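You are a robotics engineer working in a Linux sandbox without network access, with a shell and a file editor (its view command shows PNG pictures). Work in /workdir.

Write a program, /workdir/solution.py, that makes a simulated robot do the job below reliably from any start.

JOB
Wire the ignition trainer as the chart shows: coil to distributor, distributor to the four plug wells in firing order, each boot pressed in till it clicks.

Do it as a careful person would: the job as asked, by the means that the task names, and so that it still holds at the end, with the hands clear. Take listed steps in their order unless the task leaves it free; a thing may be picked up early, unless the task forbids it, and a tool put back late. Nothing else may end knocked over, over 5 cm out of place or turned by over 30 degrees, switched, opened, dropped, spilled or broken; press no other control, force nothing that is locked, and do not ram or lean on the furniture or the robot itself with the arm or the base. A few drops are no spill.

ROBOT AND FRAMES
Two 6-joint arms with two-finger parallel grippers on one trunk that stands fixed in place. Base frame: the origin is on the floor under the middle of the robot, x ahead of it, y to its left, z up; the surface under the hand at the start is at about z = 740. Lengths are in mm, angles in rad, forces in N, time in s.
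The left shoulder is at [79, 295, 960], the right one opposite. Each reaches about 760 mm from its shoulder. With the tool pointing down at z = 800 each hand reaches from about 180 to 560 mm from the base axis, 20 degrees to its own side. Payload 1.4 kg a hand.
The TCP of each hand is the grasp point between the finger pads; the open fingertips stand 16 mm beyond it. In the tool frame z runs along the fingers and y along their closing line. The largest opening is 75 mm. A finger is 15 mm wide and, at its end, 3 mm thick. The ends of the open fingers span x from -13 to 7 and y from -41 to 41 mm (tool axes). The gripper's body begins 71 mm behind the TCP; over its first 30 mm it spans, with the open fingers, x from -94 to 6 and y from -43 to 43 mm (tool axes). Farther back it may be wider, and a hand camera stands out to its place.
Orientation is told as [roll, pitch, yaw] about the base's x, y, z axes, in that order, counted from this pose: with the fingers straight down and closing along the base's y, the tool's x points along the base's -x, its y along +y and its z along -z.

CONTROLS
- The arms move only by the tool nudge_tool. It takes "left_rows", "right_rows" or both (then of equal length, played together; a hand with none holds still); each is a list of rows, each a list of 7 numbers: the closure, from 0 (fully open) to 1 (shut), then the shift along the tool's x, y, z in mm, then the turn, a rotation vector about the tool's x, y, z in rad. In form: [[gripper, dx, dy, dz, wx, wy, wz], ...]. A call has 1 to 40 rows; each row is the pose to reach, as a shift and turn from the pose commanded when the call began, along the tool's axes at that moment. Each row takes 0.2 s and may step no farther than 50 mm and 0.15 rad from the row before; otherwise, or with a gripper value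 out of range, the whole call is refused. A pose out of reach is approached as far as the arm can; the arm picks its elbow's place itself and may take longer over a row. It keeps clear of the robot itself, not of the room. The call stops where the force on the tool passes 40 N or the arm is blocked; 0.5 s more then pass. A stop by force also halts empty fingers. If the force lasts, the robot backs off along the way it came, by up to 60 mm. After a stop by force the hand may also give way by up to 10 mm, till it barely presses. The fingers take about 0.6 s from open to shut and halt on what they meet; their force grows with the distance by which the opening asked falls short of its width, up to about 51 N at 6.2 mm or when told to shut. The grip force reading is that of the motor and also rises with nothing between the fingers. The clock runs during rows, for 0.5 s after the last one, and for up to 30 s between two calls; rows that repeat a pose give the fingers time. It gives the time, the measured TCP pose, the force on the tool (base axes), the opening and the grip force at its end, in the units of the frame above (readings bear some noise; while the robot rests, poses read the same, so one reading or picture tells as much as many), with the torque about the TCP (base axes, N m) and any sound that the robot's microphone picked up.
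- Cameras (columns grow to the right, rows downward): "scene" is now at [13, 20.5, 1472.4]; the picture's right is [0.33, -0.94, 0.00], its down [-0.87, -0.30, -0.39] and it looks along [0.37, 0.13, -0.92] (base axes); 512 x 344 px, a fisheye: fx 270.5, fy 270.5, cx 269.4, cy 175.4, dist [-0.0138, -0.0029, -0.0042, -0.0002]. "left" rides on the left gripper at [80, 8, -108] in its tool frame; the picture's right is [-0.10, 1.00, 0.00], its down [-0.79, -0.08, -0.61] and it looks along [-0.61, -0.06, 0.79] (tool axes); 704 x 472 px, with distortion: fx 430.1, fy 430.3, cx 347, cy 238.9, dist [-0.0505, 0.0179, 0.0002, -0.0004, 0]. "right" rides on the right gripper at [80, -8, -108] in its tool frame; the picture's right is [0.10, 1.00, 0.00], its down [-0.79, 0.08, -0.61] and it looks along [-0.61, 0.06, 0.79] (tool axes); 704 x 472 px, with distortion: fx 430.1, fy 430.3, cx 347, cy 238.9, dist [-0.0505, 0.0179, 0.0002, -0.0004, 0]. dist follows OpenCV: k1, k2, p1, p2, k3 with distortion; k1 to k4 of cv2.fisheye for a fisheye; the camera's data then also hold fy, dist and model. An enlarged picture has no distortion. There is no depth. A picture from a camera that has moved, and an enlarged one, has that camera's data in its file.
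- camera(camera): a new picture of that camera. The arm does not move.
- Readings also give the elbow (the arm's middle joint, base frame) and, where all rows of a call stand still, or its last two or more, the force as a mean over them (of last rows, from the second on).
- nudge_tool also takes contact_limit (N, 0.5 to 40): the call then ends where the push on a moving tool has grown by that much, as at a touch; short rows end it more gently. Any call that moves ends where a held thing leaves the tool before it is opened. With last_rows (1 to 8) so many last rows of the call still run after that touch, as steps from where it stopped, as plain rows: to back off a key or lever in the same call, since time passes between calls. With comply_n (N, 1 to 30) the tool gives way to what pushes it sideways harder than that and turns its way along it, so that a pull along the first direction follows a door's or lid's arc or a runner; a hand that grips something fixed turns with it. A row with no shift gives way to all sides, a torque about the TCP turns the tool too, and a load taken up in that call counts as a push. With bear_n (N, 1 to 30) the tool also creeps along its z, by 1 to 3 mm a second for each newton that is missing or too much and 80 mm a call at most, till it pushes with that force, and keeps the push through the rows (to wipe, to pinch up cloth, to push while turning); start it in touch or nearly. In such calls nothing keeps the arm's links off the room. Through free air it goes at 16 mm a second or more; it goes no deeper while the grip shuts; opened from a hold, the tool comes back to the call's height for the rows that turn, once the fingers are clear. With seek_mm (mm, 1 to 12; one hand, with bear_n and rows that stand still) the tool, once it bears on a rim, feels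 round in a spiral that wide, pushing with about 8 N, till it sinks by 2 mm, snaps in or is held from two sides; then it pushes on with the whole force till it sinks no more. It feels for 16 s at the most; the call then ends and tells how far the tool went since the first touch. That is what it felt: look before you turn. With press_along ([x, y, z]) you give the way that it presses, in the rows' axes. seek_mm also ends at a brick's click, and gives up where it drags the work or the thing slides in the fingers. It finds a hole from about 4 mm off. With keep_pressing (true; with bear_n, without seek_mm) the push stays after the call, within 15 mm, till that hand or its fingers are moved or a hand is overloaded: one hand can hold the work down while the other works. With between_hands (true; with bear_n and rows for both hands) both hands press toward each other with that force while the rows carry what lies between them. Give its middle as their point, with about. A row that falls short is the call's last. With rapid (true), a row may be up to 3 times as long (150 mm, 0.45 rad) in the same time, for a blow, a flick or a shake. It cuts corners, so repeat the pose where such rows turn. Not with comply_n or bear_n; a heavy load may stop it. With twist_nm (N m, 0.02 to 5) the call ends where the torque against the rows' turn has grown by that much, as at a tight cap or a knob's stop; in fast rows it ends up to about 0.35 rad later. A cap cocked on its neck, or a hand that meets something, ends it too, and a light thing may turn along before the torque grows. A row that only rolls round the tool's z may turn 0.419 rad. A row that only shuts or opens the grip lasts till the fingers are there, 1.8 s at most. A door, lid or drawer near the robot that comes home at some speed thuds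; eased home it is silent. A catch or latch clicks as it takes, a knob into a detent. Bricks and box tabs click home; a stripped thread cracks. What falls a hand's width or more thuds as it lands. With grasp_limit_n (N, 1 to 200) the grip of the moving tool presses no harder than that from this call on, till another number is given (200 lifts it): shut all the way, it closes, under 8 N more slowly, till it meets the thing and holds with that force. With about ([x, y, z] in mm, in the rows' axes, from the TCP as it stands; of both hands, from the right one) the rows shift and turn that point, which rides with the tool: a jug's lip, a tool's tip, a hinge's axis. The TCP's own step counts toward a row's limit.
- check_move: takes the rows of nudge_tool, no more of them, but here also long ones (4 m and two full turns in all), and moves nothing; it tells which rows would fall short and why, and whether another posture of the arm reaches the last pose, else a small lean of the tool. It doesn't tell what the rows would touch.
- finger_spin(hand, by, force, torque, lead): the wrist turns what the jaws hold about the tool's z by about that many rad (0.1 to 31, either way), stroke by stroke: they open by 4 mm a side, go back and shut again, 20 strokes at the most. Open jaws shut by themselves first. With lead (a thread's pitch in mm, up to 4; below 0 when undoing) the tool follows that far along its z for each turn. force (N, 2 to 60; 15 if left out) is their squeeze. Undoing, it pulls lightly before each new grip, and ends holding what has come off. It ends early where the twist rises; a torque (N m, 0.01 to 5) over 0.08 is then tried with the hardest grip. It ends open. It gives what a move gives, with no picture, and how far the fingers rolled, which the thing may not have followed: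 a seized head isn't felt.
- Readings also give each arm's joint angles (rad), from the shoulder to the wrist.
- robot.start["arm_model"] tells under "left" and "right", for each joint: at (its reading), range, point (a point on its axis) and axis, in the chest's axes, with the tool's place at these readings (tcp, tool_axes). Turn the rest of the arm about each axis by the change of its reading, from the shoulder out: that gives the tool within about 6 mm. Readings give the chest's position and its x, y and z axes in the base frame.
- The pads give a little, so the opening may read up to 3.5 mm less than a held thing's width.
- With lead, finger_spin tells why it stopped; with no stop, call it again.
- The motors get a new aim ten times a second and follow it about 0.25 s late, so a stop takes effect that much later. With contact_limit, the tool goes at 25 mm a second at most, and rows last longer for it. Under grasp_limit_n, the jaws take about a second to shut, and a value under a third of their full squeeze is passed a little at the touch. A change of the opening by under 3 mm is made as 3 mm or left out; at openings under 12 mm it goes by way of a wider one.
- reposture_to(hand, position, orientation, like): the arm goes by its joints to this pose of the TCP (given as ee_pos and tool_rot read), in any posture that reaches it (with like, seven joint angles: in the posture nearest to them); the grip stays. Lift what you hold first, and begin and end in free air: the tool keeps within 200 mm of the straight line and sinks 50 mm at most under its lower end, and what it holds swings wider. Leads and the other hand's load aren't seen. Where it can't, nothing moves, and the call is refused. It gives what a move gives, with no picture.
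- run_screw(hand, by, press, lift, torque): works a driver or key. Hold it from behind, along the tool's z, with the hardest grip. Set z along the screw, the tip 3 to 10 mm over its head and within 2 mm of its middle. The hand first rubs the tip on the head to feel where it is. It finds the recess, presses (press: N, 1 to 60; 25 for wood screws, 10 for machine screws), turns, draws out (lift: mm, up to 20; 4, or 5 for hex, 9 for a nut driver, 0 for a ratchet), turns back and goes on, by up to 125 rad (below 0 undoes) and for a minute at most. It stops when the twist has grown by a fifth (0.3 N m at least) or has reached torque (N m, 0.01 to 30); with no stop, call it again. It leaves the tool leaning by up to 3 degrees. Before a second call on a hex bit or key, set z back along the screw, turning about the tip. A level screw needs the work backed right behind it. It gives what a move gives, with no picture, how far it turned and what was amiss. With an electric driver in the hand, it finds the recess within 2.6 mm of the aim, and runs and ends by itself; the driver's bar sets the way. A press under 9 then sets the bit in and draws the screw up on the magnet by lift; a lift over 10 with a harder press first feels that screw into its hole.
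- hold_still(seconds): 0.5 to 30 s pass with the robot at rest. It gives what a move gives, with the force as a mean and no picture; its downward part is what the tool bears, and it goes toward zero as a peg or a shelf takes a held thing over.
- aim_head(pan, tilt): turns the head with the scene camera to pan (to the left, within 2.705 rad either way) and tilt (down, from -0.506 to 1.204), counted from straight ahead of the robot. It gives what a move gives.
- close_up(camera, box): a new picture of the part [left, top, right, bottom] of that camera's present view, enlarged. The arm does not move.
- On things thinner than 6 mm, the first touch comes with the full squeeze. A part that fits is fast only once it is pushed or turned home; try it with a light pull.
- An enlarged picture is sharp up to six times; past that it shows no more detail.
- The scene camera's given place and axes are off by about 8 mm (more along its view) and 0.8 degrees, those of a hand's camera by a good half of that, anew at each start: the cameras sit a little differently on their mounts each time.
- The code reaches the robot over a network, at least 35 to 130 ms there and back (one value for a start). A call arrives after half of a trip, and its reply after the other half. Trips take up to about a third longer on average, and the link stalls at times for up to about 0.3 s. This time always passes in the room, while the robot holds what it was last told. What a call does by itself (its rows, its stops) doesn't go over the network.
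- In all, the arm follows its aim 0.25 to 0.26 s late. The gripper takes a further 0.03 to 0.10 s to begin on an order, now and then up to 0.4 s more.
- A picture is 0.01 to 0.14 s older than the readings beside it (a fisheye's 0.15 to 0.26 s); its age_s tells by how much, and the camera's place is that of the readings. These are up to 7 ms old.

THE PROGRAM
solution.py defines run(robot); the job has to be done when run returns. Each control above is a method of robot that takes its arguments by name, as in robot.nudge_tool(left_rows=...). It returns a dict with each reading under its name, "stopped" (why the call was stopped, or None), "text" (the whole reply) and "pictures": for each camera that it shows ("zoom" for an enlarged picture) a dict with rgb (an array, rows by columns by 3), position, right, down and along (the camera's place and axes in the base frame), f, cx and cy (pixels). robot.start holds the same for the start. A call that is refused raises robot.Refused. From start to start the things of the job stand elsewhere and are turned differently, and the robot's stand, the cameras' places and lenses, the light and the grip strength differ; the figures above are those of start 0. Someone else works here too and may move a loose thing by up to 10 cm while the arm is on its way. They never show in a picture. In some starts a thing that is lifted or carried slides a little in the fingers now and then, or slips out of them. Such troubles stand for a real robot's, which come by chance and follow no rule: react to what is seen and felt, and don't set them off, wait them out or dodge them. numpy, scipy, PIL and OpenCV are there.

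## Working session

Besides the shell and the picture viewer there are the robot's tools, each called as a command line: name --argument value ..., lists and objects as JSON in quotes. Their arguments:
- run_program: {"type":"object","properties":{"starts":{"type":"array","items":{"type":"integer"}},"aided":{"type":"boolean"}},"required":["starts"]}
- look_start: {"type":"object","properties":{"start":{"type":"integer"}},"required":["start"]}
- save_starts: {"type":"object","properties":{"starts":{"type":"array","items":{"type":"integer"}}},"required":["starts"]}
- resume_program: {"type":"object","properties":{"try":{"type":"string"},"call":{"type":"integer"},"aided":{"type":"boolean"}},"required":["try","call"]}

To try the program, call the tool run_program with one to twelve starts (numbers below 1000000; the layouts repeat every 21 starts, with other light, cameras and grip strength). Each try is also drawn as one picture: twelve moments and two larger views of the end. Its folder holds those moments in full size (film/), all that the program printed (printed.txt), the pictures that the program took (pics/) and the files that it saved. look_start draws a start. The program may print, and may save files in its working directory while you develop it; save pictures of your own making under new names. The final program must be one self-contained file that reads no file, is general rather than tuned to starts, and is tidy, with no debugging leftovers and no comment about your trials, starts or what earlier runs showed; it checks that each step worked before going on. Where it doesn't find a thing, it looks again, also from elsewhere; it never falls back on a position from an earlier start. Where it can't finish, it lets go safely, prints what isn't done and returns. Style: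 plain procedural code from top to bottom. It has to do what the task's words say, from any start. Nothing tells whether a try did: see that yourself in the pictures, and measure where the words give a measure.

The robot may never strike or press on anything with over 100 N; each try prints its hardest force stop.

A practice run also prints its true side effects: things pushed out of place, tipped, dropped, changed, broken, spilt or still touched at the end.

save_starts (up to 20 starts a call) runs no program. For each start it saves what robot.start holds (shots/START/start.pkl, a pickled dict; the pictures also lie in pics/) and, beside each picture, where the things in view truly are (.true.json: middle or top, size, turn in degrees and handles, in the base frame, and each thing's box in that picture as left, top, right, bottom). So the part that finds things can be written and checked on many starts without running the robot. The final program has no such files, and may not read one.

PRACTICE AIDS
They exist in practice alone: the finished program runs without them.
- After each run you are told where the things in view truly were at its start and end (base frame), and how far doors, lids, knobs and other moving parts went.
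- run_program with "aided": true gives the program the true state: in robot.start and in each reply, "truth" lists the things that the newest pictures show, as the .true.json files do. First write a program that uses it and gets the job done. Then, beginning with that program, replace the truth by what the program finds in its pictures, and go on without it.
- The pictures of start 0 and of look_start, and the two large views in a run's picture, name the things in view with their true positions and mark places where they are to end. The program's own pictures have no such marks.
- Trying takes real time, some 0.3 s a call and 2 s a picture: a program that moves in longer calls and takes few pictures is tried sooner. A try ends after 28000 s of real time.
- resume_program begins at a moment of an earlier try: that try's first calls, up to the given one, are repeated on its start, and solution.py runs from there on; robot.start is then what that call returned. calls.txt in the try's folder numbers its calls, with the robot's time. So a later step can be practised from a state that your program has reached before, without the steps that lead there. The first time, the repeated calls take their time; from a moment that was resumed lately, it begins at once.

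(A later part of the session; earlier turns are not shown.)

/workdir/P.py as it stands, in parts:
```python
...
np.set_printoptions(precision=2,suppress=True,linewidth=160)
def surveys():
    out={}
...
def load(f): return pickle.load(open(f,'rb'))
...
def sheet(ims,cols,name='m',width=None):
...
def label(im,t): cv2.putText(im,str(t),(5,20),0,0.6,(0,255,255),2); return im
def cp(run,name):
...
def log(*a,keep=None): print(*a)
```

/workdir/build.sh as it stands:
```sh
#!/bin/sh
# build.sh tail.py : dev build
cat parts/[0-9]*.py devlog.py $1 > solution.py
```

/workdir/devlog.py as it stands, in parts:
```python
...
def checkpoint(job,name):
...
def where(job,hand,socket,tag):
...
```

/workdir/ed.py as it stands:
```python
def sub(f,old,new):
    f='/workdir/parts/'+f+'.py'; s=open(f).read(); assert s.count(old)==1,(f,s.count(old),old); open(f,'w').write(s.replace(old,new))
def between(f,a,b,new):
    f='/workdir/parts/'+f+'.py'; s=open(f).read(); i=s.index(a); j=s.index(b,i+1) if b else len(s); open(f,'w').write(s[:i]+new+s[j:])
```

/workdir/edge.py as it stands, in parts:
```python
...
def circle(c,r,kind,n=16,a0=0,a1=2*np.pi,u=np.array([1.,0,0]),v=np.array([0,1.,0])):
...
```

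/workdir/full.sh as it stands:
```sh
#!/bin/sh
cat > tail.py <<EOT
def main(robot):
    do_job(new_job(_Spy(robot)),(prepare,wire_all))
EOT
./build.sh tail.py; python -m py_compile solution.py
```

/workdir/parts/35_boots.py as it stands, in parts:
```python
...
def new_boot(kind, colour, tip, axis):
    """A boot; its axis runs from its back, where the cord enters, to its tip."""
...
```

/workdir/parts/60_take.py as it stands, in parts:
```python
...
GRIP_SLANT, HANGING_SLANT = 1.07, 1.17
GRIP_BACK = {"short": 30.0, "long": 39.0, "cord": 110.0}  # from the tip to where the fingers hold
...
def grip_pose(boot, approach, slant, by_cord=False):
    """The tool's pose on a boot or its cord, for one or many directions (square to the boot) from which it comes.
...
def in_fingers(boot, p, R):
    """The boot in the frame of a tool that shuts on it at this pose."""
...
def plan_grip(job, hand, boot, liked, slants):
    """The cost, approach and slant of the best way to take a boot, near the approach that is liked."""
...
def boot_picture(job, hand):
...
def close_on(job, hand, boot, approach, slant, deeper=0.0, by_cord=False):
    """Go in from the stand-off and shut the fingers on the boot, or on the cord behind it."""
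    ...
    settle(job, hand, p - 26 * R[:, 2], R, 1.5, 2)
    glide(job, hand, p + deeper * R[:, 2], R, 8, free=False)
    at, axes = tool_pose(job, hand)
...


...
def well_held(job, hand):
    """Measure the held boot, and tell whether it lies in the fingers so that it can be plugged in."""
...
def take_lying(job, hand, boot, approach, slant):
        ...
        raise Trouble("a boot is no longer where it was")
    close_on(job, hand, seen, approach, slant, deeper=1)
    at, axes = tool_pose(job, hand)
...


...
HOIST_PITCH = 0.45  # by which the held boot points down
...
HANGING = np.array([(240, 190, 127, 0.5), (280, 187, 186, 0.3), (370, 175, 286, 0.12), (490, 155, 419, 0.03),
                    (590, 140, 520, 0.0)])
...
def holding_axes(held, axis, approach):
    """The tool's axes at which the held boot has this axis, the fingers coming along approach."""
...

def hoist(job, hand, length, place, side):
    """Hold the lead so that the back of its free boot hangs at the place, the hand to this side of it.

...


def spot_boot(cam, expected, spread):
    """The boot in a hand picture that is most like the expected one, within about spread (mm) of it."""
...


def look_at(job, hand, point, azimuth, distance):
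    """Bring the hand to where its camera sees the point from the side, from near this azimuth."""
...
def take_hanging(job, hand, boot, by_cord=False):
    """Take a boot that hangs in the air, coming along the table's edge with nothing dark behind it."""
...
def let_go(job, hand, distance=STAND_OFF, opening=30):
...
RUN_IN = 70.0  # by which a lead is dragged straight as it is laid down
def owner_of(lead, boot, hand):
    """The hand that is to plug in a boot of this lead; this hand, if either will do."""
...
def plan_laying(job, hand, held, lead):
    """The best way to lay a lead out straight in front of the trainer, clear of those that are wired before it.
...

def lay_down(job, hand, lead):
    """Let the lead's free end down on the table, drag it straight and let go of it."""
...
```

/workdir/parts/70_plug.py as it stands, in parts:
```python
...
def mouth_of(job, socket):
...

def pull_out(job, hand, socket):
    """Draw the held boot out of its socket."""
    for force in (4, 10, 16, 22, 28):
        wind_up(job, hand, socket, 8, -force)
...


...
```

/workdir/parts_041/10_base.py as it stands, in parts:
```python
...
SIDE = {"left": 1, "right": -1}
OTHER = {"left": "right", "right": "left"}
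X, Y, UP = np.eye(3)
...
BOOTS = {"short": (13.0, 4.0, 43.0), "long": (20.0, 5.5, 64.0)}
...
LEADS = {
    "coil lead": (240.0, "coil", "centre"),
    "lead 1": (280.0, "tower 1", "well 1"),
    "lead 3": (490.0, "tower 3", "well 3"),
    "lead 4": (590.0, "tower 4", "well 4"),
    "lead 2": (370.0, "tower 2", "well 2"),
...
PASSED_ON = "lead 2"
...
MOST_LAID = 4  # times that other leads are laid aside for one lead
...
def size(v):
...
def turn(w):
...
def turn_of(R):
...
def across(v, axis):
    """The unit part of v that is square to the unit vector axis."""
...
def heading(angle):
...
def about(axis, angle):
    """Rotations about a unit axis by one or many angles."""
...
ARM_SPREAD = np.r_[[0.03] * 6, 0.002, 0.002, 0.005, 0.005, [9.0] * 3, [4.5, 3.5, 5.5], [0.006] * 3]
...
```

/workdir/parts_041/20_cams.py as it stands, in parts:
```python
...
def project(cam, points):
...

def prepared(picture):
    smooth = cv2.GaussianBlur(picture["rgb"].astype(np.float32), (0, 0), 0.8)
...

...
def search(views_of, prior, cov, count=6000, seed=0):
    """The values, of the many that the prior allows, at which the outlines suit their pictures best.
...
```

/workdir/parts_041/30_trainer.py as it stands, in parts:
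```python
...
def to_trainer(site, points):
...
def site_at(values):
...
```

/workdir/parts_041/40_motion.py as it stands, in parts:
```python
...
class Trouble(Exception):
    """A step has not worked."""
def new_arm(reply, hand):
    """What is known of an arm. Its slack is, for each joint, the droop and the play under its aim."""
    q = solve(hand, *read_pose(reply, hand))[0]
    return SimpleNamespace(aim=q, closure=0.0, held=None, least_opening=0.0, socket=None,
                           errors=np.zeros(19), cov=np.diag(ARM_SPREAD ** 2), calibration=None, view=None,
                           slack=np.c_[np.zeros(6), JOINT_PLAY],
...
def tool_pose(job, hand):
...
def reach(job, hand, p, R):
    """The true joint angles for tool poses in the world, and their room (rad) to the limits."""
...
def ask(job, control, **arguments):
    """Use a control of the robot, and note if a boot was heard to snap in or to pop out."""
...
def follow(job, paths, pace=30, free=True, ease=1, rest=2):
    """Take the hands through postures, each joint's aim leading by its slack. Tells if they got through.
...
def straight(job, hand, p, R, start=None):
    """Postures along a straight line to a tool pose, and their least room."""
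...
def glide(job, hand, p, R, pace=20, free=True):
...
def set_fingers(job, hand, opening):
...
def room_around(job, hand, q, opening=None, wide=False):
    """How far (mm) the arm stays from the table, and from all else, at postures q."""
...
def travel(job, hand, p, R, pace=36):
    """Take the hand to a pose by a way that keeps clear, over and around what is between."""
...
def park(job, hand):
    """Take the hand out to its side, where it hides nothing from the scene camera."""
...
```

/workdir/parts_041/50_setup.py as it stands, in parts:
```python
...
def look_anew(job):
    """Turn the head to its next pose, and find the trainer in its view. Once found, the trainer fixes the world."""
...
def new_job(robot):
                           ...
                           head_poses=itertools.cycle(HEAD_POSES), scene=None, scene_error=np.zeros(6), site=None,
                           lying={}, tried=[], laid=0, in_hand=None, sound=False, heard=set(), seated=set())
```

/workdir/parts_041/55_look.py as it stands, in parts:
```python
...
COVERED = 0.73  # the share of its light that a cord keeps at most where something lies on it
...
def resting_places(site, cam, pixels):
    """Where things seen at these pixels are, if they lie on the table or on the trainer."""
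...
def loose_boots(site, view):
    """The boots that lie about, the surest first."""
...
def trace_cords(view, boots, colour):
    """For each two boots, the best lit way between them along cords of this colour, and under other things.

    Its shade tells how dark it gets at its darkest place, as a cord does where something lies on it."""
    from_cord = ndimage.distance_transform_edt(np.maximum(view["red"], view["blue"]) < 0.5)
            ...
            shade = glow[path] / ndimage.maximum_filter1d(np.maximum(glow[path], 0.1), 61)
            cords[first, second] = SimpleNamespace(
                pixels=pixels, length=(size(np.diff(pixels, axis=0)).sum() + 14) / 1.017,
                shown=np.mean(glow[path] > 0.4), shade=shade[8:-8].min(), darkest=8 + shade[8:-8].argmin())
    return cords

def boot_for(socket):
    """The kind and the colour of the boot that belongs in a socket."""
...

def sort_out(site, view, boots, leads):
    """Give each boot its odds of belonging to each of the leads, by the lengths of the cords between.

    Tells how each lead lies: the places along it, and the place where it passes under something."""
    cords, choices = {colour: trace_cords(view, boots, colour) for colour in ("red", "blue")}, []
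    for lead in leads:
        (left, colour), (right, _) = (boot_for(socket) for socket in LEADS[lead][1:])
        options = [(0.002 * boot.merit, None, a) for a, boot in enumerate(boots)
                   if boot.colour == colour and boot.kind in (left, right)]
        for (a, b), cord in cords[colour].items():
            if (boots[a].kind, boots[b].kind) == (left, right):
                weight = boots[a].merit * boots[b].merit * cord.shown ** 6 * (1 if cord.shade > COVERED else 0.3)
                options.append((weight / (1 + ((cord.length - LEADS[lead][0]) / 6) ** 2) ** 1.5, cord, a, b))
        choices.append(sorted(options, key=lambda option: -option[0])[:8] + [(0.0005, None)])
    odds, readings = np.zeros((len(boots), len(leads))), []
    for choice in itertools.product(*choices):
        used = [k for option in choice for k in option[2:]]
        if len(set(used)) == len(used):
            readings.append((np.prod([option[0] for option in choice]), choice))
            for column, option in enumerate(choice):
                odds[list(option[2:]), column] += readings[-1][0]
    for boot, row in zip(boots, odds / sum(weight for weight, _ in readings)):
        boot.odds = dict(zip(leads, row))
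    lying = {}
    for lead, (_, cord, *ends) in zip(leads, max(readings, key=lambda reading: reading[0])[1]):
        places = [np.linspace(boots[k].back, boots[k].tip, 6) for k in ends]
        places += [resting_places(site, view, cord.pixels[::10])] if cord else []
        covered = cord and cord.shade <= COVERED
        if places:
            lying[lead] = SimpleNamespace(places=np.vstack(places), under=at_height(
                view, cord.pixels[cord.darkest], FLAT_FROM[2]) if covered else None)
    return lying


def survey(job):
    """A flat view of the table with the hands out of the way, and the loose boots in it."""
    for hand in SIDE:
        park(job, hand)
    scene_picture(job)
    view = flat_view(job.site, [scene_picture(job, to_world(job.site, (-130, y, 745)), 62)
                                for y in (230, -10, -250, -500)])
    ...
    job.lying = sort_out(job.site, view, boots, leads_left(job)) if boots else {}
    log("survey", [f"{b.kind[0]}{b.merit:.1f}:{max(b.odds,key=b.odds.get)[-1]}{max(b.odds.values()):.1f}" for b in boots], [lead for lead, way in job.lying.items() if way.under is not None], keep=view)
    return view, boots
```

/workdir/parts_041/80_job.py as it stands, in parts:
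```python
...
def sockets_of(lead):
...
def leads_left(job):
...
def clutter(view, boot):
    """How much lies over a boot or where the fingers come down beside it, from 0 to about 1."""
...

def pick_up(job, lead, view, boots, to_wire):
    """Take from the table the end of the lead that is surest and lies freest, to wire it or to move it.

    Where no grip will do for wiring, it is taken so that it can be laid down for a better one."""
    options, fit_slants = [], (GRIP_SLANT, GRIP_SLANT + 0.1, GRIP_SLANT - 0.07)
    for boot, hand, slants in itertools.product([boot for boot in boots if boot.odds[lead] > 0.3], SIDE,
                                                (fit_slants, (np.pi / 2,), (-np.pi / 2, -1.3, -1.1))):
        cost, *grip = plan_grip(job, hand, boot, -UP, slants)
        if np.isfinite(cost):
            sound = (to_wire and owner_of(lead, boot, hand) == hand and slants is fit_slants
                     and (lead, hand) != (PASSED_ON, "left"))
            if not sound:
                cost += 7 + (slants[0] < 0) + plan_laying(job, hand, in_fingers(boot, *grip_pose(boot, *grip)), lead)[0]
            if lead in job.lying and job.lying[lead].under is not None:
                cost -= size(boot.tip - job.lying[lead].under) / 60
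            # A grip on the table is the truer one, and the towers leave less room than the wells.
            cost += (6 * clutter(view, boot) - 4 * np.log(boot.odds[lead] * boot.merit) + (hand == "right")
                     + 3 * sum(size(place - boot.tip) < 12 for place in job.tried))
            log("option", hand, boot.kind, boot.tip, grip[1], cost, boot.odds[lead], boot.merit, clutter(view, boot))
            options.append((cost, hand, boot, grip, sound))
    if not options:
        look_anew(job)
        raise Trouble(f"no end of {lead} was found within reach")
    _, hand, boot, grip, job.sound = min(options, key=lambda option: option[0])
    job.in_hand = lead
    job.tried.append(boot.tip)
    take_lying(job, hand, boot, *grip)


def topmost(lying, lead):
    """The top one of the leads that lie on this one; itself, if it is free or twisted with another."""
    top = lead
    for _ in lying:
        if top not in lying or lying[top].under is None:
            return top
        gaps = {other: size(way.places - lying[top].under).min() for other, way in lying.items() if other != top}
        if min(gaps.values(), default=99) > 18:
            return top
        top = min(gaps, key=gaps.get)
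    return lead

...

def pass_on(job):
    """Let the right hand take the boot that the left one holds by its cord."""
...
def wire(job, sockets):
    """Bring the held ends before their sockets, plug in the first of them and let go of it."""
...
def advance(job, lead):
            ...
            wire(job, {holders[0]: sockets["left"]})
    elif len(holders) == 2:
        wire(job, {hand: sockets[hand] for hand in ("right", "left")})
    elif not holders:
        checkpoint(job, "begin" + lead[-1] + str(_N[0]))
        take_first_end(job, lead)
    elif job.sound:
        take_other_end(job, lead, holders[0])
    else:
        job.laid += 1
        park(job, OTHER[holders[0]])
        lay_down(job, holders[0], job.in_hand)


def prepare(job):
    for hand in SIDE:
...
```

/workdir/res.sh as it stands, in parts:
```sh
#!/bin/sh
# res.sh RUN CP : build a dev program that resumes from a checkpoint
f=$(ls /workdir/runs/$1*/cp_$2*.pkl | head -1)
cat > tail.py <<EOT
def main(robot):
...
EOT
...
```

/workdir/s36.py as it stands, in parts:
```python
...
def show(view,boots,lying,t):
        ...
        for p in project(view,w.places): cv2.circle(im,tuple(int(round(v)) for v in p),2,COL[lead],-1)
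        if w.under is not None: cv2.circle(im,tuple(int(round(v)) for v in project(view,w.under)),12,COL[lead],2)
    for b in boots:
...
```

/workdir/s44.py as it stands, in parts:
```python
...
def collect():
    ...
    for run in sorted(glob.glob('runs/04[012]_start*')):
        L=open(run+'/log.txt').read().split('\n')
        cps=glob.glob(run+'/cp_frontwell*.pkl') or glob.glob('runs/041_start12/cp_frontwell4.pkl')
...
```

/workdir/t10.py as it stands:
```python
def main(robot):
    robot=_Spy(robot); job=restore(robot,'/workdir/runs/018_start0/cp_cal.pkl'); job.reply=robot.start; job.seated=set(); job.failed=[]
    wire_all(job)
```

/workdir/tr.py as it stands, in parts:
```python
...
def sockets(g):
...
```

View /workdir/v/m.png

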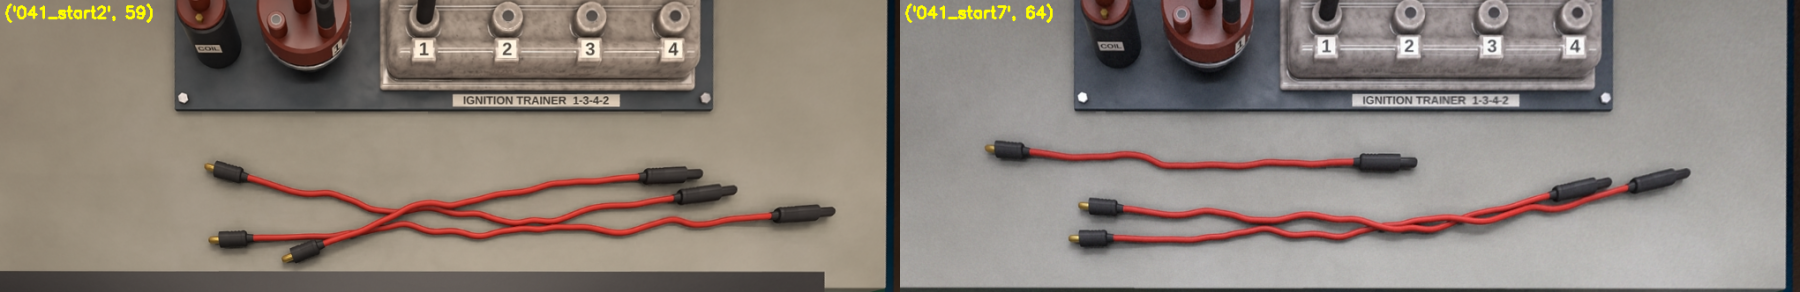

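```bash
cd /workdir
python - <<'E'
from ed import *
sub('55_look','''    Its shade tells how dark it gets at its darkest place, as a cord does where something lies on it."""''',
 '''    Its dips are the places where it gets dark, as a cord does where something lies on it."""''')
sub('55_look','''            cords[first, second] = SimpleNamespace(
                pixels=pixels, length=(size(np.diff(pixels, axis=0)).sum() + 14) / 1.017,
                shown=np.mean(glow[path] > 0.4), shade=shade[8:-8].min(), darkest=8 + shade[8:-8].argmin())
''','''            runs, count = ndimage.label(ndimage.minimum_filter1d(shade[8:-8], 25) < COVERED)
            dips = [8 + np.where(runs == run + 1, shade[8:-8], 1).argmin() for run in range(count)]
            cords[first, second] = SimpleNamespace(pixels=pixels, dips=pixels[dips], shown=np.mean(glow[path] > 0.4),
                                                   length=(size(np.diff(pixels, axis=0)).sum() + 14) / 1.017)
''')
between('55_look','def sort_out','def survey','''def sort_out(site, view, boots, leads):
    """Give each boot its odds of belonging to each of the leads, by the lengths of the cords between.

    Tells how each lead lies: the places along it, and those where it passes under something."""
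    cords, choices = {colour: trace_cords(view, boots, colour) for colour in ("red", "blue")}, []
    for lead in leads:
        (left, colour), (right, _) = (boot_for(socket) for socket in LEADS[lead][1:])
        options = [(0.002 * boot.merit, None, a) for a, boot in enumerate(boots)
                   if boot.colour == colour and boot.kind in (left, right)]
        for (a, b), cord in cords[colour].items():
            if (boots[a].kind, boots[b].kind) == (left, right):
                doubt = 6 + 2 * np.sum(resting_places(site, view, cord.pixels[::10])[:, 2] > 770)
                weight = boots[a].merit * boots[b].merit * cord.shown ** 6 * 0.3 ** len(cord.dips) * 6 / doubt
                options.append((weight / (1 + ((cord.length - LEADS[lead][0]) / doubt) ** 2) ** 1.5, cord, a, b))
        choices.append(sorted(options, key=lambda option: -option[0])[:8] + [(0.0005, None)])
    odds, guesses = np.zeros((len(boots), len(leads))), []
    for choice in itertools.product(*choices):
        used = [k for option in choice for k in option[2:]]
        if len(set(used)) == len(used):
            guesses.append((np.prod([option[0] for option in choice]), choice))
            for column, option in enumerate(choice):
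                odds[list(option[2:]), column] += guesses[-1][0]
    for boot, row in zip(boots, odds / sum(weight for weight, _ in guesses)):
        boot.odds = dict(zip(leads, row))
    lying = {}
    for lead, (_, cord, *ends) in zip(leads, max(guesses, key=lambda guess: guess[0])[1]):
        if ends:
            places, dips = np.linspace(boots[ends[0]].tip, boots[ends[0]].back, 6), np.zeros((0, 3))
            if cord:
                along = resting_places(site, view, np.vstack([cord.dips, cord.pixels[::10]]))
                dips, along = np.split(along, [len(cord.dips)])
                places = np.vstack([places, along, np.linspace(boots[ends[1]].back, boots[ends[1]].tip, 6)])
            lying[lead] = SimpleNamespace(places=places, dips=dips)
    return lying


def times_under(lying, lead, other):
    """At how many places a lead goes under something where the other lead passes."""
    if lead == other or lead not in lying:
        return 0
    return np.sum(size(lying[other].places - lying[lead].dips[:, None]).min(1) < 18)


def crossings(a, b):
    """How often two lines of places cross, as seen from above."""
    def straddled(p, q):
        return np.diff(np.cross(np.diff(p, axis=0)[:, None], q - p[:-1, None])[..., 2] > 0, axis=1)

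    return np.sum(straddled(a, b) & straddled(b, a).T)


def uppermost(lying, lead):
    """The top one of the leads that lie on this one, or itself; and with it the lead that it may be twisted with."""
    pile = [lead]
    while above := [other for other in lying if other not in pile and times_under(lying, pile[-1], other)]:
        pile.append(min(above, key=lambda other: len(lying[other].dips)))
    top = pile[-1]
    for other in lying if top in lying else ():
        below = times_under(lying, other, top)
        if below and (times_under(lying, top, other) or (crossings(lying[top].places, lying[other].places) - below) % 2):
            return [top, other]
    return [top]


''')
sub('55_look','''[lead for lead, way in job.lying.items() if way.under is not None]''','''{lead[-1]: len(way.dips) for lead, way in job.lying.items() if len(way.dips)}''')
E
sed -i "s/        if w.under is not None: cv2.circle(im,tuple(int(round(v)) for v in project(view,w.under)),12,COL\[lead\],2)/        for u in w.dips: cv2.circle(im,tuple(int(round(v)) for v in project(view,u)),12,COL[lead],2)/" s36.py
cat > s46.py <<'E'
from P import *
F=load('flats.pkl')
for s in sorted(F):
    values,view,boots=F[s]; site=site_at(values)
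    lying=sort_out(site,view,boots,list(LEADS)); out=[]
    order=list(LEADS); L=dict(lying)
    for lead in order:
        u=uppermost(L,lead)
        if u!=[lead]: out.append(f'{lead[-1]}:'+'+'.join(x[-1] for x in u))
        L.pop(lead,None)
    rel=[f'{a[-1]}u{b[-1]}x{times_under(lying,a,b)}/{crossings(lying[a].places,lying[b].places)}' for a in lying for b in lying if times_under(lying,a,b)]
    cr=[f'{a[-1]}X{b[-1]}:{crossings(lying[a].places,lying[b].places)}' for a,b in itertools.combinations(lying,2) if crossings(lying[a].places,lying[b].places) and not times_under(lying,a,b)+times_under(lying,b,a)]
    print(s,out,rel,cr,'minodds',min(max(b.odds.values()) for b in boots if b.merit>0.6).round(2))
E
python s46.py
```

```text
0 ['3:2', '4:2'] ['3u2x1/1', '4u2x1/1'] [] minodds 0.99
1 [] [] [] minodds 1.0
2 ['3:2', '4:2'] ['3u2x1/9', '4u3x1/0', '4u2x1/5'] [] minodds 0.84
3 [] [] [] minodds 1.0
4 ['3:2'] ['3u2x1/9'] [] minodds 0.96
5 ['d:2+1', '1:2+1', '3:4+3'] ['du2x1/1', '1u2x1/0', '3u4x1/0'] [] minodds 0.82
6 [] ['3u1x1/1'] [] minodds 0.87
7 ['1:2', '3:3+4'] ['1u2x1/1', '4u3x1/26'] [] minodds 0.98
8 ['1:2'] ['1u2x1/1'] [] minodds 0.98
11 [] [] [] minodds 1.0
13 [] [] [] minodds 1.0
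16 [] [] [] minodds 1.0
19 ['1:2'] ['1u2x1/1'] [] minodds 0.99
```

```bash
cd /workdir && cat > s47.py <<'E'
from P import *
from s36 import show
F=load('flats.pkl'); ims=[]
for s in (5,7):
    values,view,boots=F[s]; site=site_at(values); lying=sort_out(site,view,boots,list(LEADS))
    im=view['rgb'][170:392,100:1000,::-1]; im=cv2.resize(im,None,fx=1.8,fy=1.8,interpolation=cv2.INTER_CUBIC)
    for lead,w in lying.items():
        for u in w.dips:
            p=(project(view,u)-(100,170))*1.8; cv2.circle(im,tuple(int(v) for v in p),22,(0,255,255),1); cv2.putText(im,lead[-1],tuple(int(v) for v in p+(-5,-26)),0,0.6,(0,255,255),2)
    ims.append(im)
sheet(ims,1)
E
python s47.py
```

```text
(no output)
```

View /workdir/v/m.png

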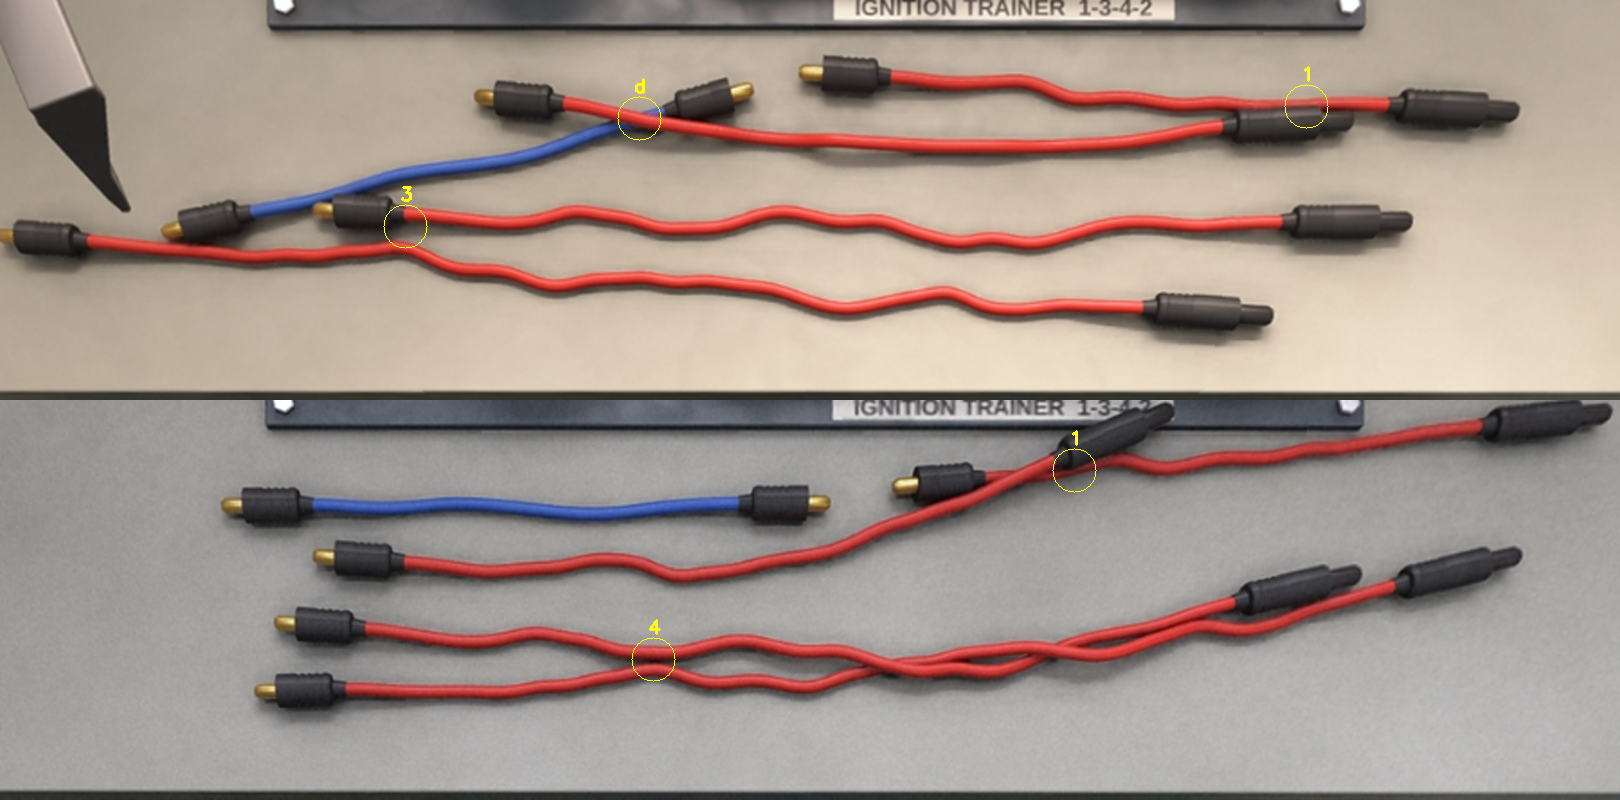

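```bash
cd /workdir && python - <<'E'
from ed import *
between('55_look','''    for other in lying if top in lying else ():''','def survey','''    for other in lying.keys() - {top} if top in lying else ():
        count, below = crossings(lying[top].places, lying[other].places), times_under(lying, other, top)
        if count and (below and times_under(lying, top, other) or count % 2 == 0 and below < 2):
            return [top, other]
    return [top]


''')
E
python s46.py; python - <<'E'
import os; os.chdir('/workdir')
from P import *
import re
# all surveys of recent runs
for run in sorted(glob.glob('runs/04[01]_start*')):
    J=load(run+'/cp_cal.pkl')[1]; site=J['site']; out=[]; lead='coil lead'
    for l in open(run+'/log.txt'):
        m=re.search(r'STEP (coil lead|lead \d)',l)
        if m: lead=m.group(1)
        if ' survey ' in l and lead!='lead 2':
            v=load(f"{run}/k{re.search(r'\[k(\d+)\]',l).group(1)}.pkl"); v=dict(v,**{k:x for k,x in prepared(v).items() if k in('smooth','tones')})
            boots=[b for b in loose_boots(site,v) if b.merit>0.45]; left=list(LEADS)[list(LEADS).index(lead):]
            lying=sort_out(site,v,boots,left); out.append(lead[-1]+':'+'+'.join(x[-1] for x in uppermost(lying,lead)))
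    print(run,out)
E
```

```text
0 ['3:2', '4:2'] ['3u2x1/1', '4u2x1/1'] [] minodds 0.99
1 [] [] [] minodds 1.0
2 ['3:2', '4:2'] ['3u2x1/9', '4u3x1/0', '4u2x1/5'] [] minodds 0.84
3 [] [] [] minodds 1.0
4 ['3:2'] ['3u2x1/9'] [] minodds 0.96
5 ['d:2', '1:2', '3:4'] ['du2x1/1', '1u2x1/0', '3u4x1/0'] [] minodds 0.82
6 [] ['3u1x1/1'] [] minodds 0.87
7 ['1:2', '3:3+4'] ['1u2x1/1', '4u3x1/26'] [] minodds 0.98
8 ['1:2'] ['1u2x1/1'] [] minodds 0.98
11 [] [] [] minodds 1.0
13 [] [] [] minodds 1.0
16 [] [] [] minodds 1.0
19 ['1:2'] ['1u2x1/1'] [] minodds 0.99
runs/040_start1 ['d:d', '1:1', '3:3', '4:4']
runs/040_start5 ['d:2', 'd:d', '1:1', '3:3', '4:4']
runs/040_start6 ['d:d', '1:1', '1:1', '3:3', '4:4']
runs/040_start8 ['d:d', '1:2', '1:1', '3:3', '4:4']
runs/041_start12 ['d:d', '1:2', '1:1', '3:3', '4:4']
runs/041_start17 ['d:d', '1:1', '3:2', '3:3', '4:4']
runs/041_start19 ['d:d', '1:2', '1:1', '3:3', '4:4']
runs/041_start2 ['d:d', '1:1', '3:2+3', '3:3', '3:3']
runs/041_start4 ['d:d', '1:1', '3:2', '3:3', '4:4']
runs/041_start7 ['d:d', '1:2', '1:1', '1:1', '3:3+4']
```

```bash
cd /workdir && python - <<'E'
from ed import *
between('60_take','def hoist(','def spot_boot','''def plan_hoist(job, hand, place, side):
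    """The best way to hold the lead so that the back of its free boot hangs at the place, the hand to this side.

    Gives the cost, the tool's pose and that boot's axis."""
    arm, swings, plans = job.arms[hand], np.arange(-2.4, 2.5, 0.15), []
    aside, below, lean = (np.interp(LEADS[arm.lead][0], HANGING[:, 0], column) for column in HANGING.T[1:])
    for bearing in np.arange(0.3, 2.6, 0.2):
        outward = heading(side * bearing)
        axis = np.cos(HOIST_PITCH) * outward - np.sin(HOIST_PITCH) * UP
        R = holding_axes(arm.held, axis, about(axis, swings) @ across(-UP, axis))
        p = place + aside * outward + below * UP - R @ arm.held.back
        q, room = reach(job, hand, p, R)
        costs = (2 * abs(bearing - 1.45) + 0.3 * np.abs(swings) + 6 * np.clip(0.25 - room, 0, 9) + 20 * (room < 0.04)
                 + 0.03 * np.clip(40 - np.minimum(*room_around(job, hand, q, wide=True)), 0, 999))
        plans.append((costs.min(), p[costs.argmin()], R[costs.argmin()], -np.sin(lean) * outward - np.cos(lean) * UP))
    return min(plans, key=lambda plan: plan[0])


def hoist(job, hand, places, side):
    """Hold the lead up with its free boot at the first of the places that suits the arm. Gives that boot's axis."""
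    plans = [plan_hoist(job, hand, np.array(place), side) for place in places]
    _, p, R, axis = plans[np.argmin([plan[0] + 0.6 * rank for rank, plan in enumerate(plans)])]
    log("hoist", _, p, axis, R[:, 2], reach(job, hand, p, R)[1])
    travel(job, hand, p, R, 24)
    return axis


''')
between('60_take','def lay_down(',None,'''def lay_down(job, hand):
    """Let the held lead's free end down on the table, drag it straight and let go of it."""
    held, lead = job.arms[hand].held, job.arms[hand].lead
    s = SIDE[owner_of(lead, held, hand)]
    _, p, R, way = plan_laying(job, hand, held, lead)
    x, y, _z = p + R @ held.back + (LEADS[lead][0] + RUN_IN) * way
    log("lay", _, to_trainer(job.site, p + R @ held.back), way, R @ held.axis, R[:, 2])
    hoist(job, hand, [(x, s * (max(s * y, -330) + nearer), z) for nearer, z in
                      ((0, 840), (30, 810), (90, 810), (160, 810), (240, 810))], s)
    at, axes = tool_pose(job, hand)
    midway = at + (p - at) * (0.6, 0.6, 0.4), turn(turn_of(R @ axes.T) / 2) @ axes
    (first, room), (second, more_room) = straight(job, hand, *midway), straight(job, hand, p + 25 * UP, R, midway)
    path = np.vstack([first, second])
    if min(room, more_room, room_around(job, hand, path, wide=True)[1].min()) < 0 or not follow(job, {hand: path}, 16):
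        travel(job, hand, p + 25 * UP, R, 16)
    glide(job, hand, p, R, 10, free=False)
    let_go(job, hand)
    job.lying[lead] = SimpleNamespace(places=p + np.arange(-40, LEADS[lead][0] + 80, 10)[:, None] * way)
''')
sub('40_motion','''held=None, least_opening=0.0, socket=None,
                           errors=np.zeros(19), cov=np.diag(ARM_SPREAD ** 2), calibration=None, view=None,''',
'''held=None, lead=None, sound=False, least_opening=0.0, socket=None,
                           errors=np.zeros(19), cov=np.diag(ARM_SPREAD ** 2), calibration=None, view=None,''')
sub('40_motion','''    """What is known of an arm. Its slack is, for each joint, the droop and the play under its aim."""''',
'''    """What is known of an arm. Its grip is sound if the lead can be wired from it.

    Its slack is, for each joint, the droop and the play under its aim."""''')
sub('50_setup','laid=0, in_hand=None, sound=False, heard','laid=0, heard')
between('80_job','def pick_up(','def pass_on','''def pick_up(job, lead, view, boots, to_wire):
    """Take from the table the end of the lead that is surest and lies freest, to wire it or to move it.

    Where no grip will do for wiring, it is taken so that it can be laid down for a better one.
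    Gives the hand and the boot."""
    options, fit_slants = [], (GRIP_SLANT, GRIP_SLANT + 0.1, GRIP_SLANT - 0.07)
    for boot, hand, slants in itertools.product([boot for boot in boots if boot.odds[lead] > 0.15],
                                                [hand for hand in SIDE if not job.arms[hand].held],
                                                (fit_slants, (np.pi / 2,), (-np.pi / 2, -1.3, -1.1))):
        cost, *grip = plan_grip(job, hand, boot, -UP, slants)
        if np.isfinite(cost):
            sound = (to_wire and owner_of(lead, boot, hand) == hand and slants is fit_slants
                     and (lead, hand) != (PASSED_ON, "left"))
            if not sound:
                cost += 7 + (slants[0] < 0) + plan_laying(job, hand, in_fingers(boot, *grip_pose(boot, *grip)), lead)[0]
            if lead in job.lying and len(job.lying[lead].dips):
                cost -= size(boot.tip - job.lying[lead].dips).min() / 60
            # A grip on the table is the truer one, and the towers leave less room than the wells.
            cost += (6 * clutter(view, boot) - 10 * np.log(boot.odds[lead]) - 4 * np.log(boot.merit) + (hand == "right")
                     + 3 * sum(size(place - boot.tip) < 12 for place in job.tried))
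            log("option", hand, boot.kind, boot.tip, grip[1], cost, boot.odds[lead], boot.merit, clutter(view, boot))
            options.append((cost, hand, boot, grip, sound))
    if not options:
        look_anew(job)
        raise Trouble(f"no end of {lead} was found within reach")
    _, hand, boot, grip, sound = min(options, key=lambda option: option[0])
    job.arms[hand].lead, job.arms[hand].sound = lead, sound
    job.tried.append(boot.tip)
    take_lying(job, hand, boot, *grip)
    job.lying.pop(lead, None)
    return hand, boot


def take_first_end(job, lead):
    """Pick the lead up, unless another, which lies on it or near its sockets, has to be laid aside first.

    Of two leads that are twisted together, each hand takes one, at opposite ends."""
    view, boots = survey(job)
    mouths = np.array([mouth_of(job, socket) for socket in LEADS[lead][1:]])
    blocking = [other for other, way in job.lying.items()
                if np.any((way.places[:, 2] > 770) & (size(way.places - mouths[:, None]) < 90))]
    top, *twisted = uppermost(job.lying, (blocking + [lead])[0]) if job.laid < MOST_LAID else [lead]
    hand, first = pick_up(job, top, view, boots, top == lead)
    for other in twisted:
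        ends = [boot for boot in boots if boot.odds[other] * first.odds[top] > 0.8 and size(boot.tip - first.tip) > 300]
        try:
            if ends:
                pick_up(job, other, view, ends, other == lead)
        except Trouble:
            job.laid += 1
            let_go(job, hand)
            raise


def lay_aside(job, hand):
    """Lay down the lead in this hand; if the other hand holds a second one, first draw the two apart."""
    job.laid += 1
    if job.arms[OTHER[hand]].held:
        for each in (OTHER[hand], hand):
            hoist(job, each, [(job.site.origin[0] - 170, SIDE[each] * y, 880) for y in (400, 340, 280)], SIDE[each])
    else:
        park(job, OTHER[hand])
    lay_down(job, hand)


def take_other_end(job, lead, holder):
    """Hold the lead up by one end, and take the end that hangs down with the free hand."""
    hand, place = OTHER[holder], np.array([0.5 * job.site.origin[0] + 85, 0, 870])
    set_fingers(job, hand, 65)
    park(job, hand)
    axis = hoist(job, holder, [place], SIDE[holder])
    if not well_held(job, holder):
        job.arms[holder].sound = False
        raise Trouble(f"the {holder} hand holds its boot badly")
    look_at(job, hand, place + 25 * axis, SIDE[holder] * 1.65, 260)
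    kind, colour = boot_for(sockets_of(lead)[hand])
    for wait in (5, 3, 3):
        job.reply = ask(job, job.robot.hold_still, seconds=wait)
        boot = spot_boot(boot_picture(job, hand), new_boot(kind, colour, place + BOOTS[kind][2] * axis, axis), 80)
        if boot and abs(boot.back[2] - place[2]) < 50:
            break
    else:
        alike = [other for other in leads_left(job) if boot_for(LEADS[other][1])[1] == colour]
        job.arms[holder].lead, job.arms[holder].sound = max(alike, key=LEADS.get), False
        raise Trouble(f"no boot hangs where the free end of {lead} should")
    job.arms[hand].lead, job.arms[hand].sound = lead, True
    take_hanging(job, hand, boot, by_cord=lead == PASSED_ON)
    if lead != PASSED_ON and not well_held(job, hand):
        let_go(job, hand)
        raise Trouble(f"the {hand} hand has taken its boot badly")


''')
sub('80_job','''    pull_out(job, hand, socket)
    job.sound = True
''','''    pull_out(job, hand, socket)
    job.arms[hand].lead, job.arms[hand].sound = leads_left(job)[0], True
''')
between('80_job','''    elif len(holders) == 2:''','def prepare','''    elif not holders:
        checkpoint(job, "begin" + lead[-1] + str(_N[0]))
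        take_first_end(job, lead)
    elif unsound := [hand for hand in holders if not job.arms[hand].sound]:
        lay_aside(job, max(unsound, key=lambda hand: job.arms[hand].lead != lead))
    elif len(holders) == 1:
        take_other_end(job, lead, holders[0])
    else:
        wire(job, {hand: sockets[hand] for hand in ("right", "left")})


''')
sub('60_take','close_on(job, hand, seen, approach, slant, deeper=1)','close_on(job, hand, seen, approach, slant)')
E
grep -n "at grip" runs/041_start{17,19,4,12}/log.txt | cut -c1-100 | head -50; grep -n -A1 "lying " runs/041_start{17,19}/log.txt | grep -B1 "stopped" | cut -c1-170
```

```text
runs/041_start17/log.txt:25:  40 at grip [ 0.54  2.11 -6.27] [-0.01  0.    0.01] 
runs/041_start17/log.txt:39:  57 at grip [-0.2  -0.68 -4.29] [ 0.01 -0.    0.  ] 
runs/041_start17/log.txt:103: 130 at grip [ 0.17  2.13 -0.8 ] [ 0.  0. -0.] 
runs/041_start17/log.txt:121: 151 at grip [-0.57 -0.18 -2.86] [-0.  0. -0.] 
runs/041_start17/log.txt:191: 231 at grip [0.69 0.95 0.25] [-0. -0.  0.] 
runs/041_start17/log.txt:207: 249 at grip [ 1.66  2.17 -5.05] [-0.01  0.01  0.01] 
runs/041_start17/log.txt:225: 270 at grip [-1.72  0.14 -1.62] [ 0. -0.  0.] 
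runs/041_start17/log.txt:294: 342 at grip [ 0.32  1.25 -2.26] [-0.  0.  0.] 
runs/041_start17/log.txt:314: 367 at grip [-1.35 -0.55 -2.8 ] [0. 0. 0.] 
runs/041_start17/log.txt:379: 445 at grip [ 0.29  1.97 -0.84] [-0.  0. -0.] 
runs/041_start17/log.txt:393: 463 at grip [-0.98 -1.46 -2.66] [ 0.   -0.    0.01] 
runs/041_start17/log.txt:430: 499 at grip [-1.66 -0.22 -3.31] [ 0.  0. -0.] 
runs/041_start19/log.txt:25:  43 at grip [ 0.01 -0.69 -4.77] [ 0.  0. -0.] 
runs/041_start19/log.txt:39:  62 at grip [-0.19 -0.4  -2.77] [ 0.   -0.   -0.01] 
runs/041_start19/log.txt:99: 130 at grip [ 0.51 -1.2  -1.37] [0. 0. 0.] 
runs/041_start19/log.txt:113: 148 at grip [ 0.82 -1.41 -1.19] [ 0.01 -0.    0.  ] 
runs/041_start19/log.txt:133: 171 at grip [-2.39  0.56 -2.5 ] [-0.   -0.    0.01] 
runs/041_start19/log.txt:204: 252 at grip [  1.87   1.29 -11.18] [-0.    0.    0.01] 
runs/041_start19/log.txt:228: 280 at grip [-0.35 -0.33 -3.3 ] [ 0. -0. -0.] 
runs/041_start19/log.txt:298: 354 at grip [-0.29 -0.93 -4.77] [ 0. -0.  0.] 
runs/041_start19/log.txt:312: 372 at grip [-1.35 -0.24 -2.56] [-0. -0. -0.] 
runs/041_start19/log.txt:327: 392 at grip [ 0.09  0.02 -3.06] [ 0. -0.  0.] 
runs/041_start19/log.txt:486: 579 at grip [ 0.94  1.02 -0.74] [-0.    0.01 -0.  ] 
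runs/041_start19/log.txt:500: 596 at grip [ 1.73 -0.48 -2.3 ] [ 0.01  0.   -0.  ] 
runs/041_start19/log.txt:533: 632 at grip [ 0.17  0.94 -3.3 ] [-0.  0. -0.] 
runs/041_start4/log.txt:25:  41 at grip [ 0.61 -0.14 -4.5 ] [0.   0.   0.01] 
runs/041_start4/log.txt:39:  59 at grip [-0.52 -0.61 -3.11] [ 0. -0.  0.] 
runs/041_start4/log.txt:99: 126 at grip [ 0.26  0.42 -2.14] [-0.  0. -0.] 
runs/041_start4/log.txt:113: 144 at grip [-0.19 -0.89 -3.4 ] [-0.  0.  0.] 
runs/041_start4/log.txt:183: 221 at grip [-1.48  1.73 -1.  ] [-0.01 -0.   -0.  ] 
runs/041_start4/log.txt:198: 240 at grip [ 1.4   0.43 -3.95] [-0. -0. -0.] 
runs/041_start4/log.txt:216: 261 at grip [-0.86 -0.41 -3.3 ] [-0. -0. -0.] 
runs/041_start4/log.txt:285: 327 at grip [ 0.36 -0.06 -4.79] [ 0.   -0.    0.01] 
runs/041_start4/log.txt:315: 362 at grip [-0.18  1.23 -2.88] [-0.  0. -0.] 
runs/041_start4/log.txt:376: 431 at grip [ 0.67 -0.65 -5.51] [ 0. -0.  0.] 
runs/041_start4/log.txt:390: 449 at grip [-1.99  0.76 -1.59] [ 0.   -0.01  0.  ] 
runs/041_start4/log.txt:427: 486 at grip [ 1.34  1.59 -3.41] [-0. -0.  0.] 
runs/041_start12/log.txt:25:  40 at grip [ 1.6  -2.77 -4.12] [0.01 0.   0.  ] 
runs/041_start12/log.txt:45:  65 at grip [-1.7  -1.28 -2.07] [ 0.01 -0.01  0.  ] 
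runs/041_start12/log.txt:115: 139 at grip [ 0.69  1.53 -9.39] [-0.    0.    0.01] 
runs/041_start12/log.txt:130: 158 at grip [-0.25 -2.27 -1.34] [ 0. -0.  0.] 
runs/041_start12/log.txt:144: 175 at grip [-0.33  0.74 -3.21] [-0.  0.  0.] 
runs/041_start12/log.txt:209: 242 at grip [-0.45  0.23 -4.61] [-0.   -0.01  0.  ] 
runs/041_start12/log.txt:227: 264 at grip [-0.75 -0.05 -3.08] [-0. -0.  0.] 
runs/041_start12/log.txt:308: 361 at grip [-0.02  0.26 -3.96] [0. 0. 0.] 
runs/041_start12/log.txt:328: 385 at grip [-2.04 -0.88 -2.99] [ 0.  0. -0.] 
runs/041_start12/log.txt:543: 641 at grip [-0.31 -0.06 -4.9 ] [ 0. -0.  0.] 
runs/041_start12/log.txt:559: 660 at grip [-0.03  0.92 -1.12] [-0.    0.   -0.01] 
runs/041_start12/log.txt:573: 677 at grip [ 2.85 -1.53 -2.01] [ 0.01  0.01 -0.01] 
runs/041_start12/log.txt:610: 719 at grip [-1.58 -0.07 -2.6 ] [-0.01  0.    0.  ] 
runs/041_start17/log.txt:292: 338 lying right 0.95 [-1.4  -0.92  1.13] [ 0.06 -1.    0.03] [ 0.06 -1.    0.  ] [k94]
runs/041_start17/log.txt-293- 340   ! nudge_tool stopped in row 6 (right hand): the force on the tool passed its limit at 40 N (the readings are from after the stop); the
--
runs/041_start19/log.txt:296: 350 lying left 0.97 [-2.76  1.96 -2.75] [0.05 1.   0.03] [ 0.05  1.   -0.  ] [k99]
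runs/041_start19/log.txt-297- 352   ! nudge_tool stopped in row 5 (left hand): the force on the tool passed its limit at 40 N (the readings are from after the stop); the 
```

```bash
cd /workdir && python - <<'E'
from ed import *
sub('60_take','glide(job, hand, p + deeper * R[:, 2], R, 8, free=False)','glide(job, hand, p + deeper * R[:, 2], R, 5, free=False)')
E
cat > s48.py <<'E'
from P import *
import P,time
J=cp('041_start7','cal')
def fake(J):
    J.reply=dict(J.reply); return J
out=[]
def travel(job,hand,p,R,pace=0):
    q,room=reach(job,hand,p,R); out.append((p.round(),round(float(room),2),round(float(min(room_around(job,hand,q)))))); raise Trouble()
P.travel=travel; P.log=lambda *a,**k:None
for ox,oy in ((445,20),(545,20),(545,275),(445,275)):
    J.site=site_at(np.array([ox,oy,0.]));J.lying={};J.seated=set()
    for lead in ('lead 1','lead 3','lead 4'):
        for hand,kind in (('left','short'),('right','long'),('left','long'),('right','short')):
            arm=J.arms[hand]; arm.lead=lead; ax=np.array([np.sin(1.07),0,np.cos(1.07)]); arm.held=new_boot(kind,'red',np.array([0,0,12])+GRIP_BACK[kind]*ax,ax); J.arms[OTHER[hand]].held=None
            out.clear(); t=time.time()
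            try: lay_down(J,hand)
            except Trouble: pass
            try: hoist(J,hand,[(ox-170,SIDE[hand]*y,880) for y in (400,340,280)],SIDE[hand])
            except Trouble: pass
            if lead!='lead 1' or min(o[1] for o in out)<0.1: print(ox,oy,lead,hand,kind,out,round(time.time()-t,1))
E
python s48.py
```

```text
445 20 lead 3 left short [(array([ 396.,  -88., 1224.]), 0.25, 60), (array([ 276.,  563., 1298.]), 0.34, 153)] 0.6
445 20 lead 3 right long [(array([ 356.,  136., 1247.]), 0.26, 39), (array([ 277., -574., 1293.]), 0.33, 163)] 0.5
445 20 lead 3 left long [(array([ 316.,  105., 1254.]), 0.42, 106), (array([ 277.,  574., 1293.]), 0.35, 157)] 0.6
445 20 lead 3 right short [(array([ 334., -103., 1259.]), 0.46, 123), (array([ 276., -563., 1298.]), 0.32, 158)] 0.6
445 20 lead 4 left short [(array([ 362.,  -36., 1323.]), 0.19, 50), (array([ 275.,  546., 1395.]), 0.33, 129)] 0.5
445 20 lead 4 right long [(array([ 366.,   86., 1318.]), 0.1, 53), (array([ 276., -557., 1389.]), 0.35, 130)] 0.6
445 20 lead 4 left long [(array([ 241.,  172., 1352.]), 0.26, 81), (array([ 276.,  557., 1389.]), 0.35, 130)] 0.5
445 20 lead 4 right short [(array([ 319., -183., 1358.]), 0.26, 146), (array([ 275., -546., 1395.]), 0.33, 128)] 0.5
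545 20 lead 3 left short [(array([ 422.,  -89., 1222.]), 0.27, 70), (array([ 376.,  563., 1298.]), 0.27, 193)] 0.5
545 20 lead 3 right long [(array([ 468.,   18., 1218.]), 0.23, 114), (array([ 377., -574., 1293.]), 0.3, 193)] 0.5
545 20 lead 3 left long [(array([ 435.,  156., 1254.]), 0.4, 183), (array([ 377.,  574., 1293.]), 0.28, 196)] 0.5
545 20 lead 3 right short [(array([ 401., -165., 1261.]), 0.3, 188), (array([ 376., -563., 1298.]), 0.29, 189)] 0.6
545 20 lead 4 left short [(array([ 415.,   52., 1323.]), 0.21, 99), (array([ 375.,  545., 1393.]), 0.4, 162)] 0.4
545 20 lead 4 right long [(array([ 448.,   17., 1317.]), 0.3, 106), (array([ 376., -557., 1389.]), 0.28, 176)] 0.5
545 20 lead 4 left long [(array([ 405.,  173., 1351.]), 0.38, 179), (array([ 376.,  557., 1389.]), 0.26, 181)] 0.4
545 20 lead 4 right short [(array([ 355., -183., 1358.]), 0.24, 175), (array([ 375., -546., 1395.]), 0.26, 176)] 0.6
545 275 lead 3 left short [(array([ 458.,   -8., 1224.]), 0.28, 103), (array([ 376.,  563., 1298.]), 0.27, 193)] 0.5
545 275 lead 3 right long [(array([ 476.,    7., 1218.]), 0.26, 119), (array([ 377., -574., 1293.]), 0.3, 193)] 0.6
545 275 lead 3 left long [(array([ 435.,  156., 1254.]), 0.4, 183), (array([ 377.,  574., 1293.]), 0.28, 196)] 0.5
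545 275 lead 3 right short [(array([ 434., -118., 1259.]), 0.38, 188), (array([ 376., -563., 1298.]), 0.29, 189)] 0.6
545 275 lead 4 left short [(array([ 437.,   -2., 1322.]), 0.31, 97), (array([ 375.,  545., 1393.]), 0.4, 162)] 0.5
545 275 lead 4 right long [(array([ 467.,  -63., 1318.]), 0.27, 133), (array([ 376., -557., 1389.]), 0.28, 176)] 0.5
545 275 lead 4 left long [(array([ 435.,  173., 1351.]), 0.32, 181), (array([ 376.,  557., 1389.]), 0.26, 181)] 0.5
545 275 lead 4 right short [(array([ 429., -174., 1356.]), 0.34, 183), (array([ 375., -546., 1395.]), 0.26, 176)] 0.4
445 275 lead 3 left short [(array([ 357., -125., 1251.]), 0.3, 34), (array([ 276.,  563., 1298.]), 0.34, 153)] 0.6
445 275 lead 3 right long [(array([ 408.,  125., 1247.]), 0.27, 70), (array([ 277., -574., 1293.]), 0.33, 163)] 0.6
445 275 lead 3 left long [(array([ 260.,  117., 1254.]), 0.26, 58), (array([ 277.,  574., 1293.]), 0.35, 157)] 0.5
445 275 lead 3 right short [(array([ 300.,  -91., 1259.]), 0.37, 88), (array([ 276., -563., 1298.]), 0.32, 158)] 0.6
445 275 lead 4 left short [(array([ 363.,  -86., 1322.]), 0.25, 41), (array([ 275.,  546., 1395.]), 0.33, 129)] 0.6
445 275 lead 4 right long [(array([ 345.,   41., 1319.]), 0.25, 48), (array([ 276., -557., 1389.]), 0.35, 130)] 0.5
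445 275 lead 4 left long [(array([ 281.,  172., 1352.]), 0.3, 109), (array([ 276.,  557., 1389.]), 0.35, 130)] 0.4
445 275 lead 4 right short [(array([ 265., -178., 1358.]), 0.25, 102), (array([ 275., -546., 1395.]), 0.33, 128)] 0.5
```

```bash
cd /workdir && ./full.sh && rm -rf parts_043 && cp -r parts parts_043
```

```text
(no output)
```

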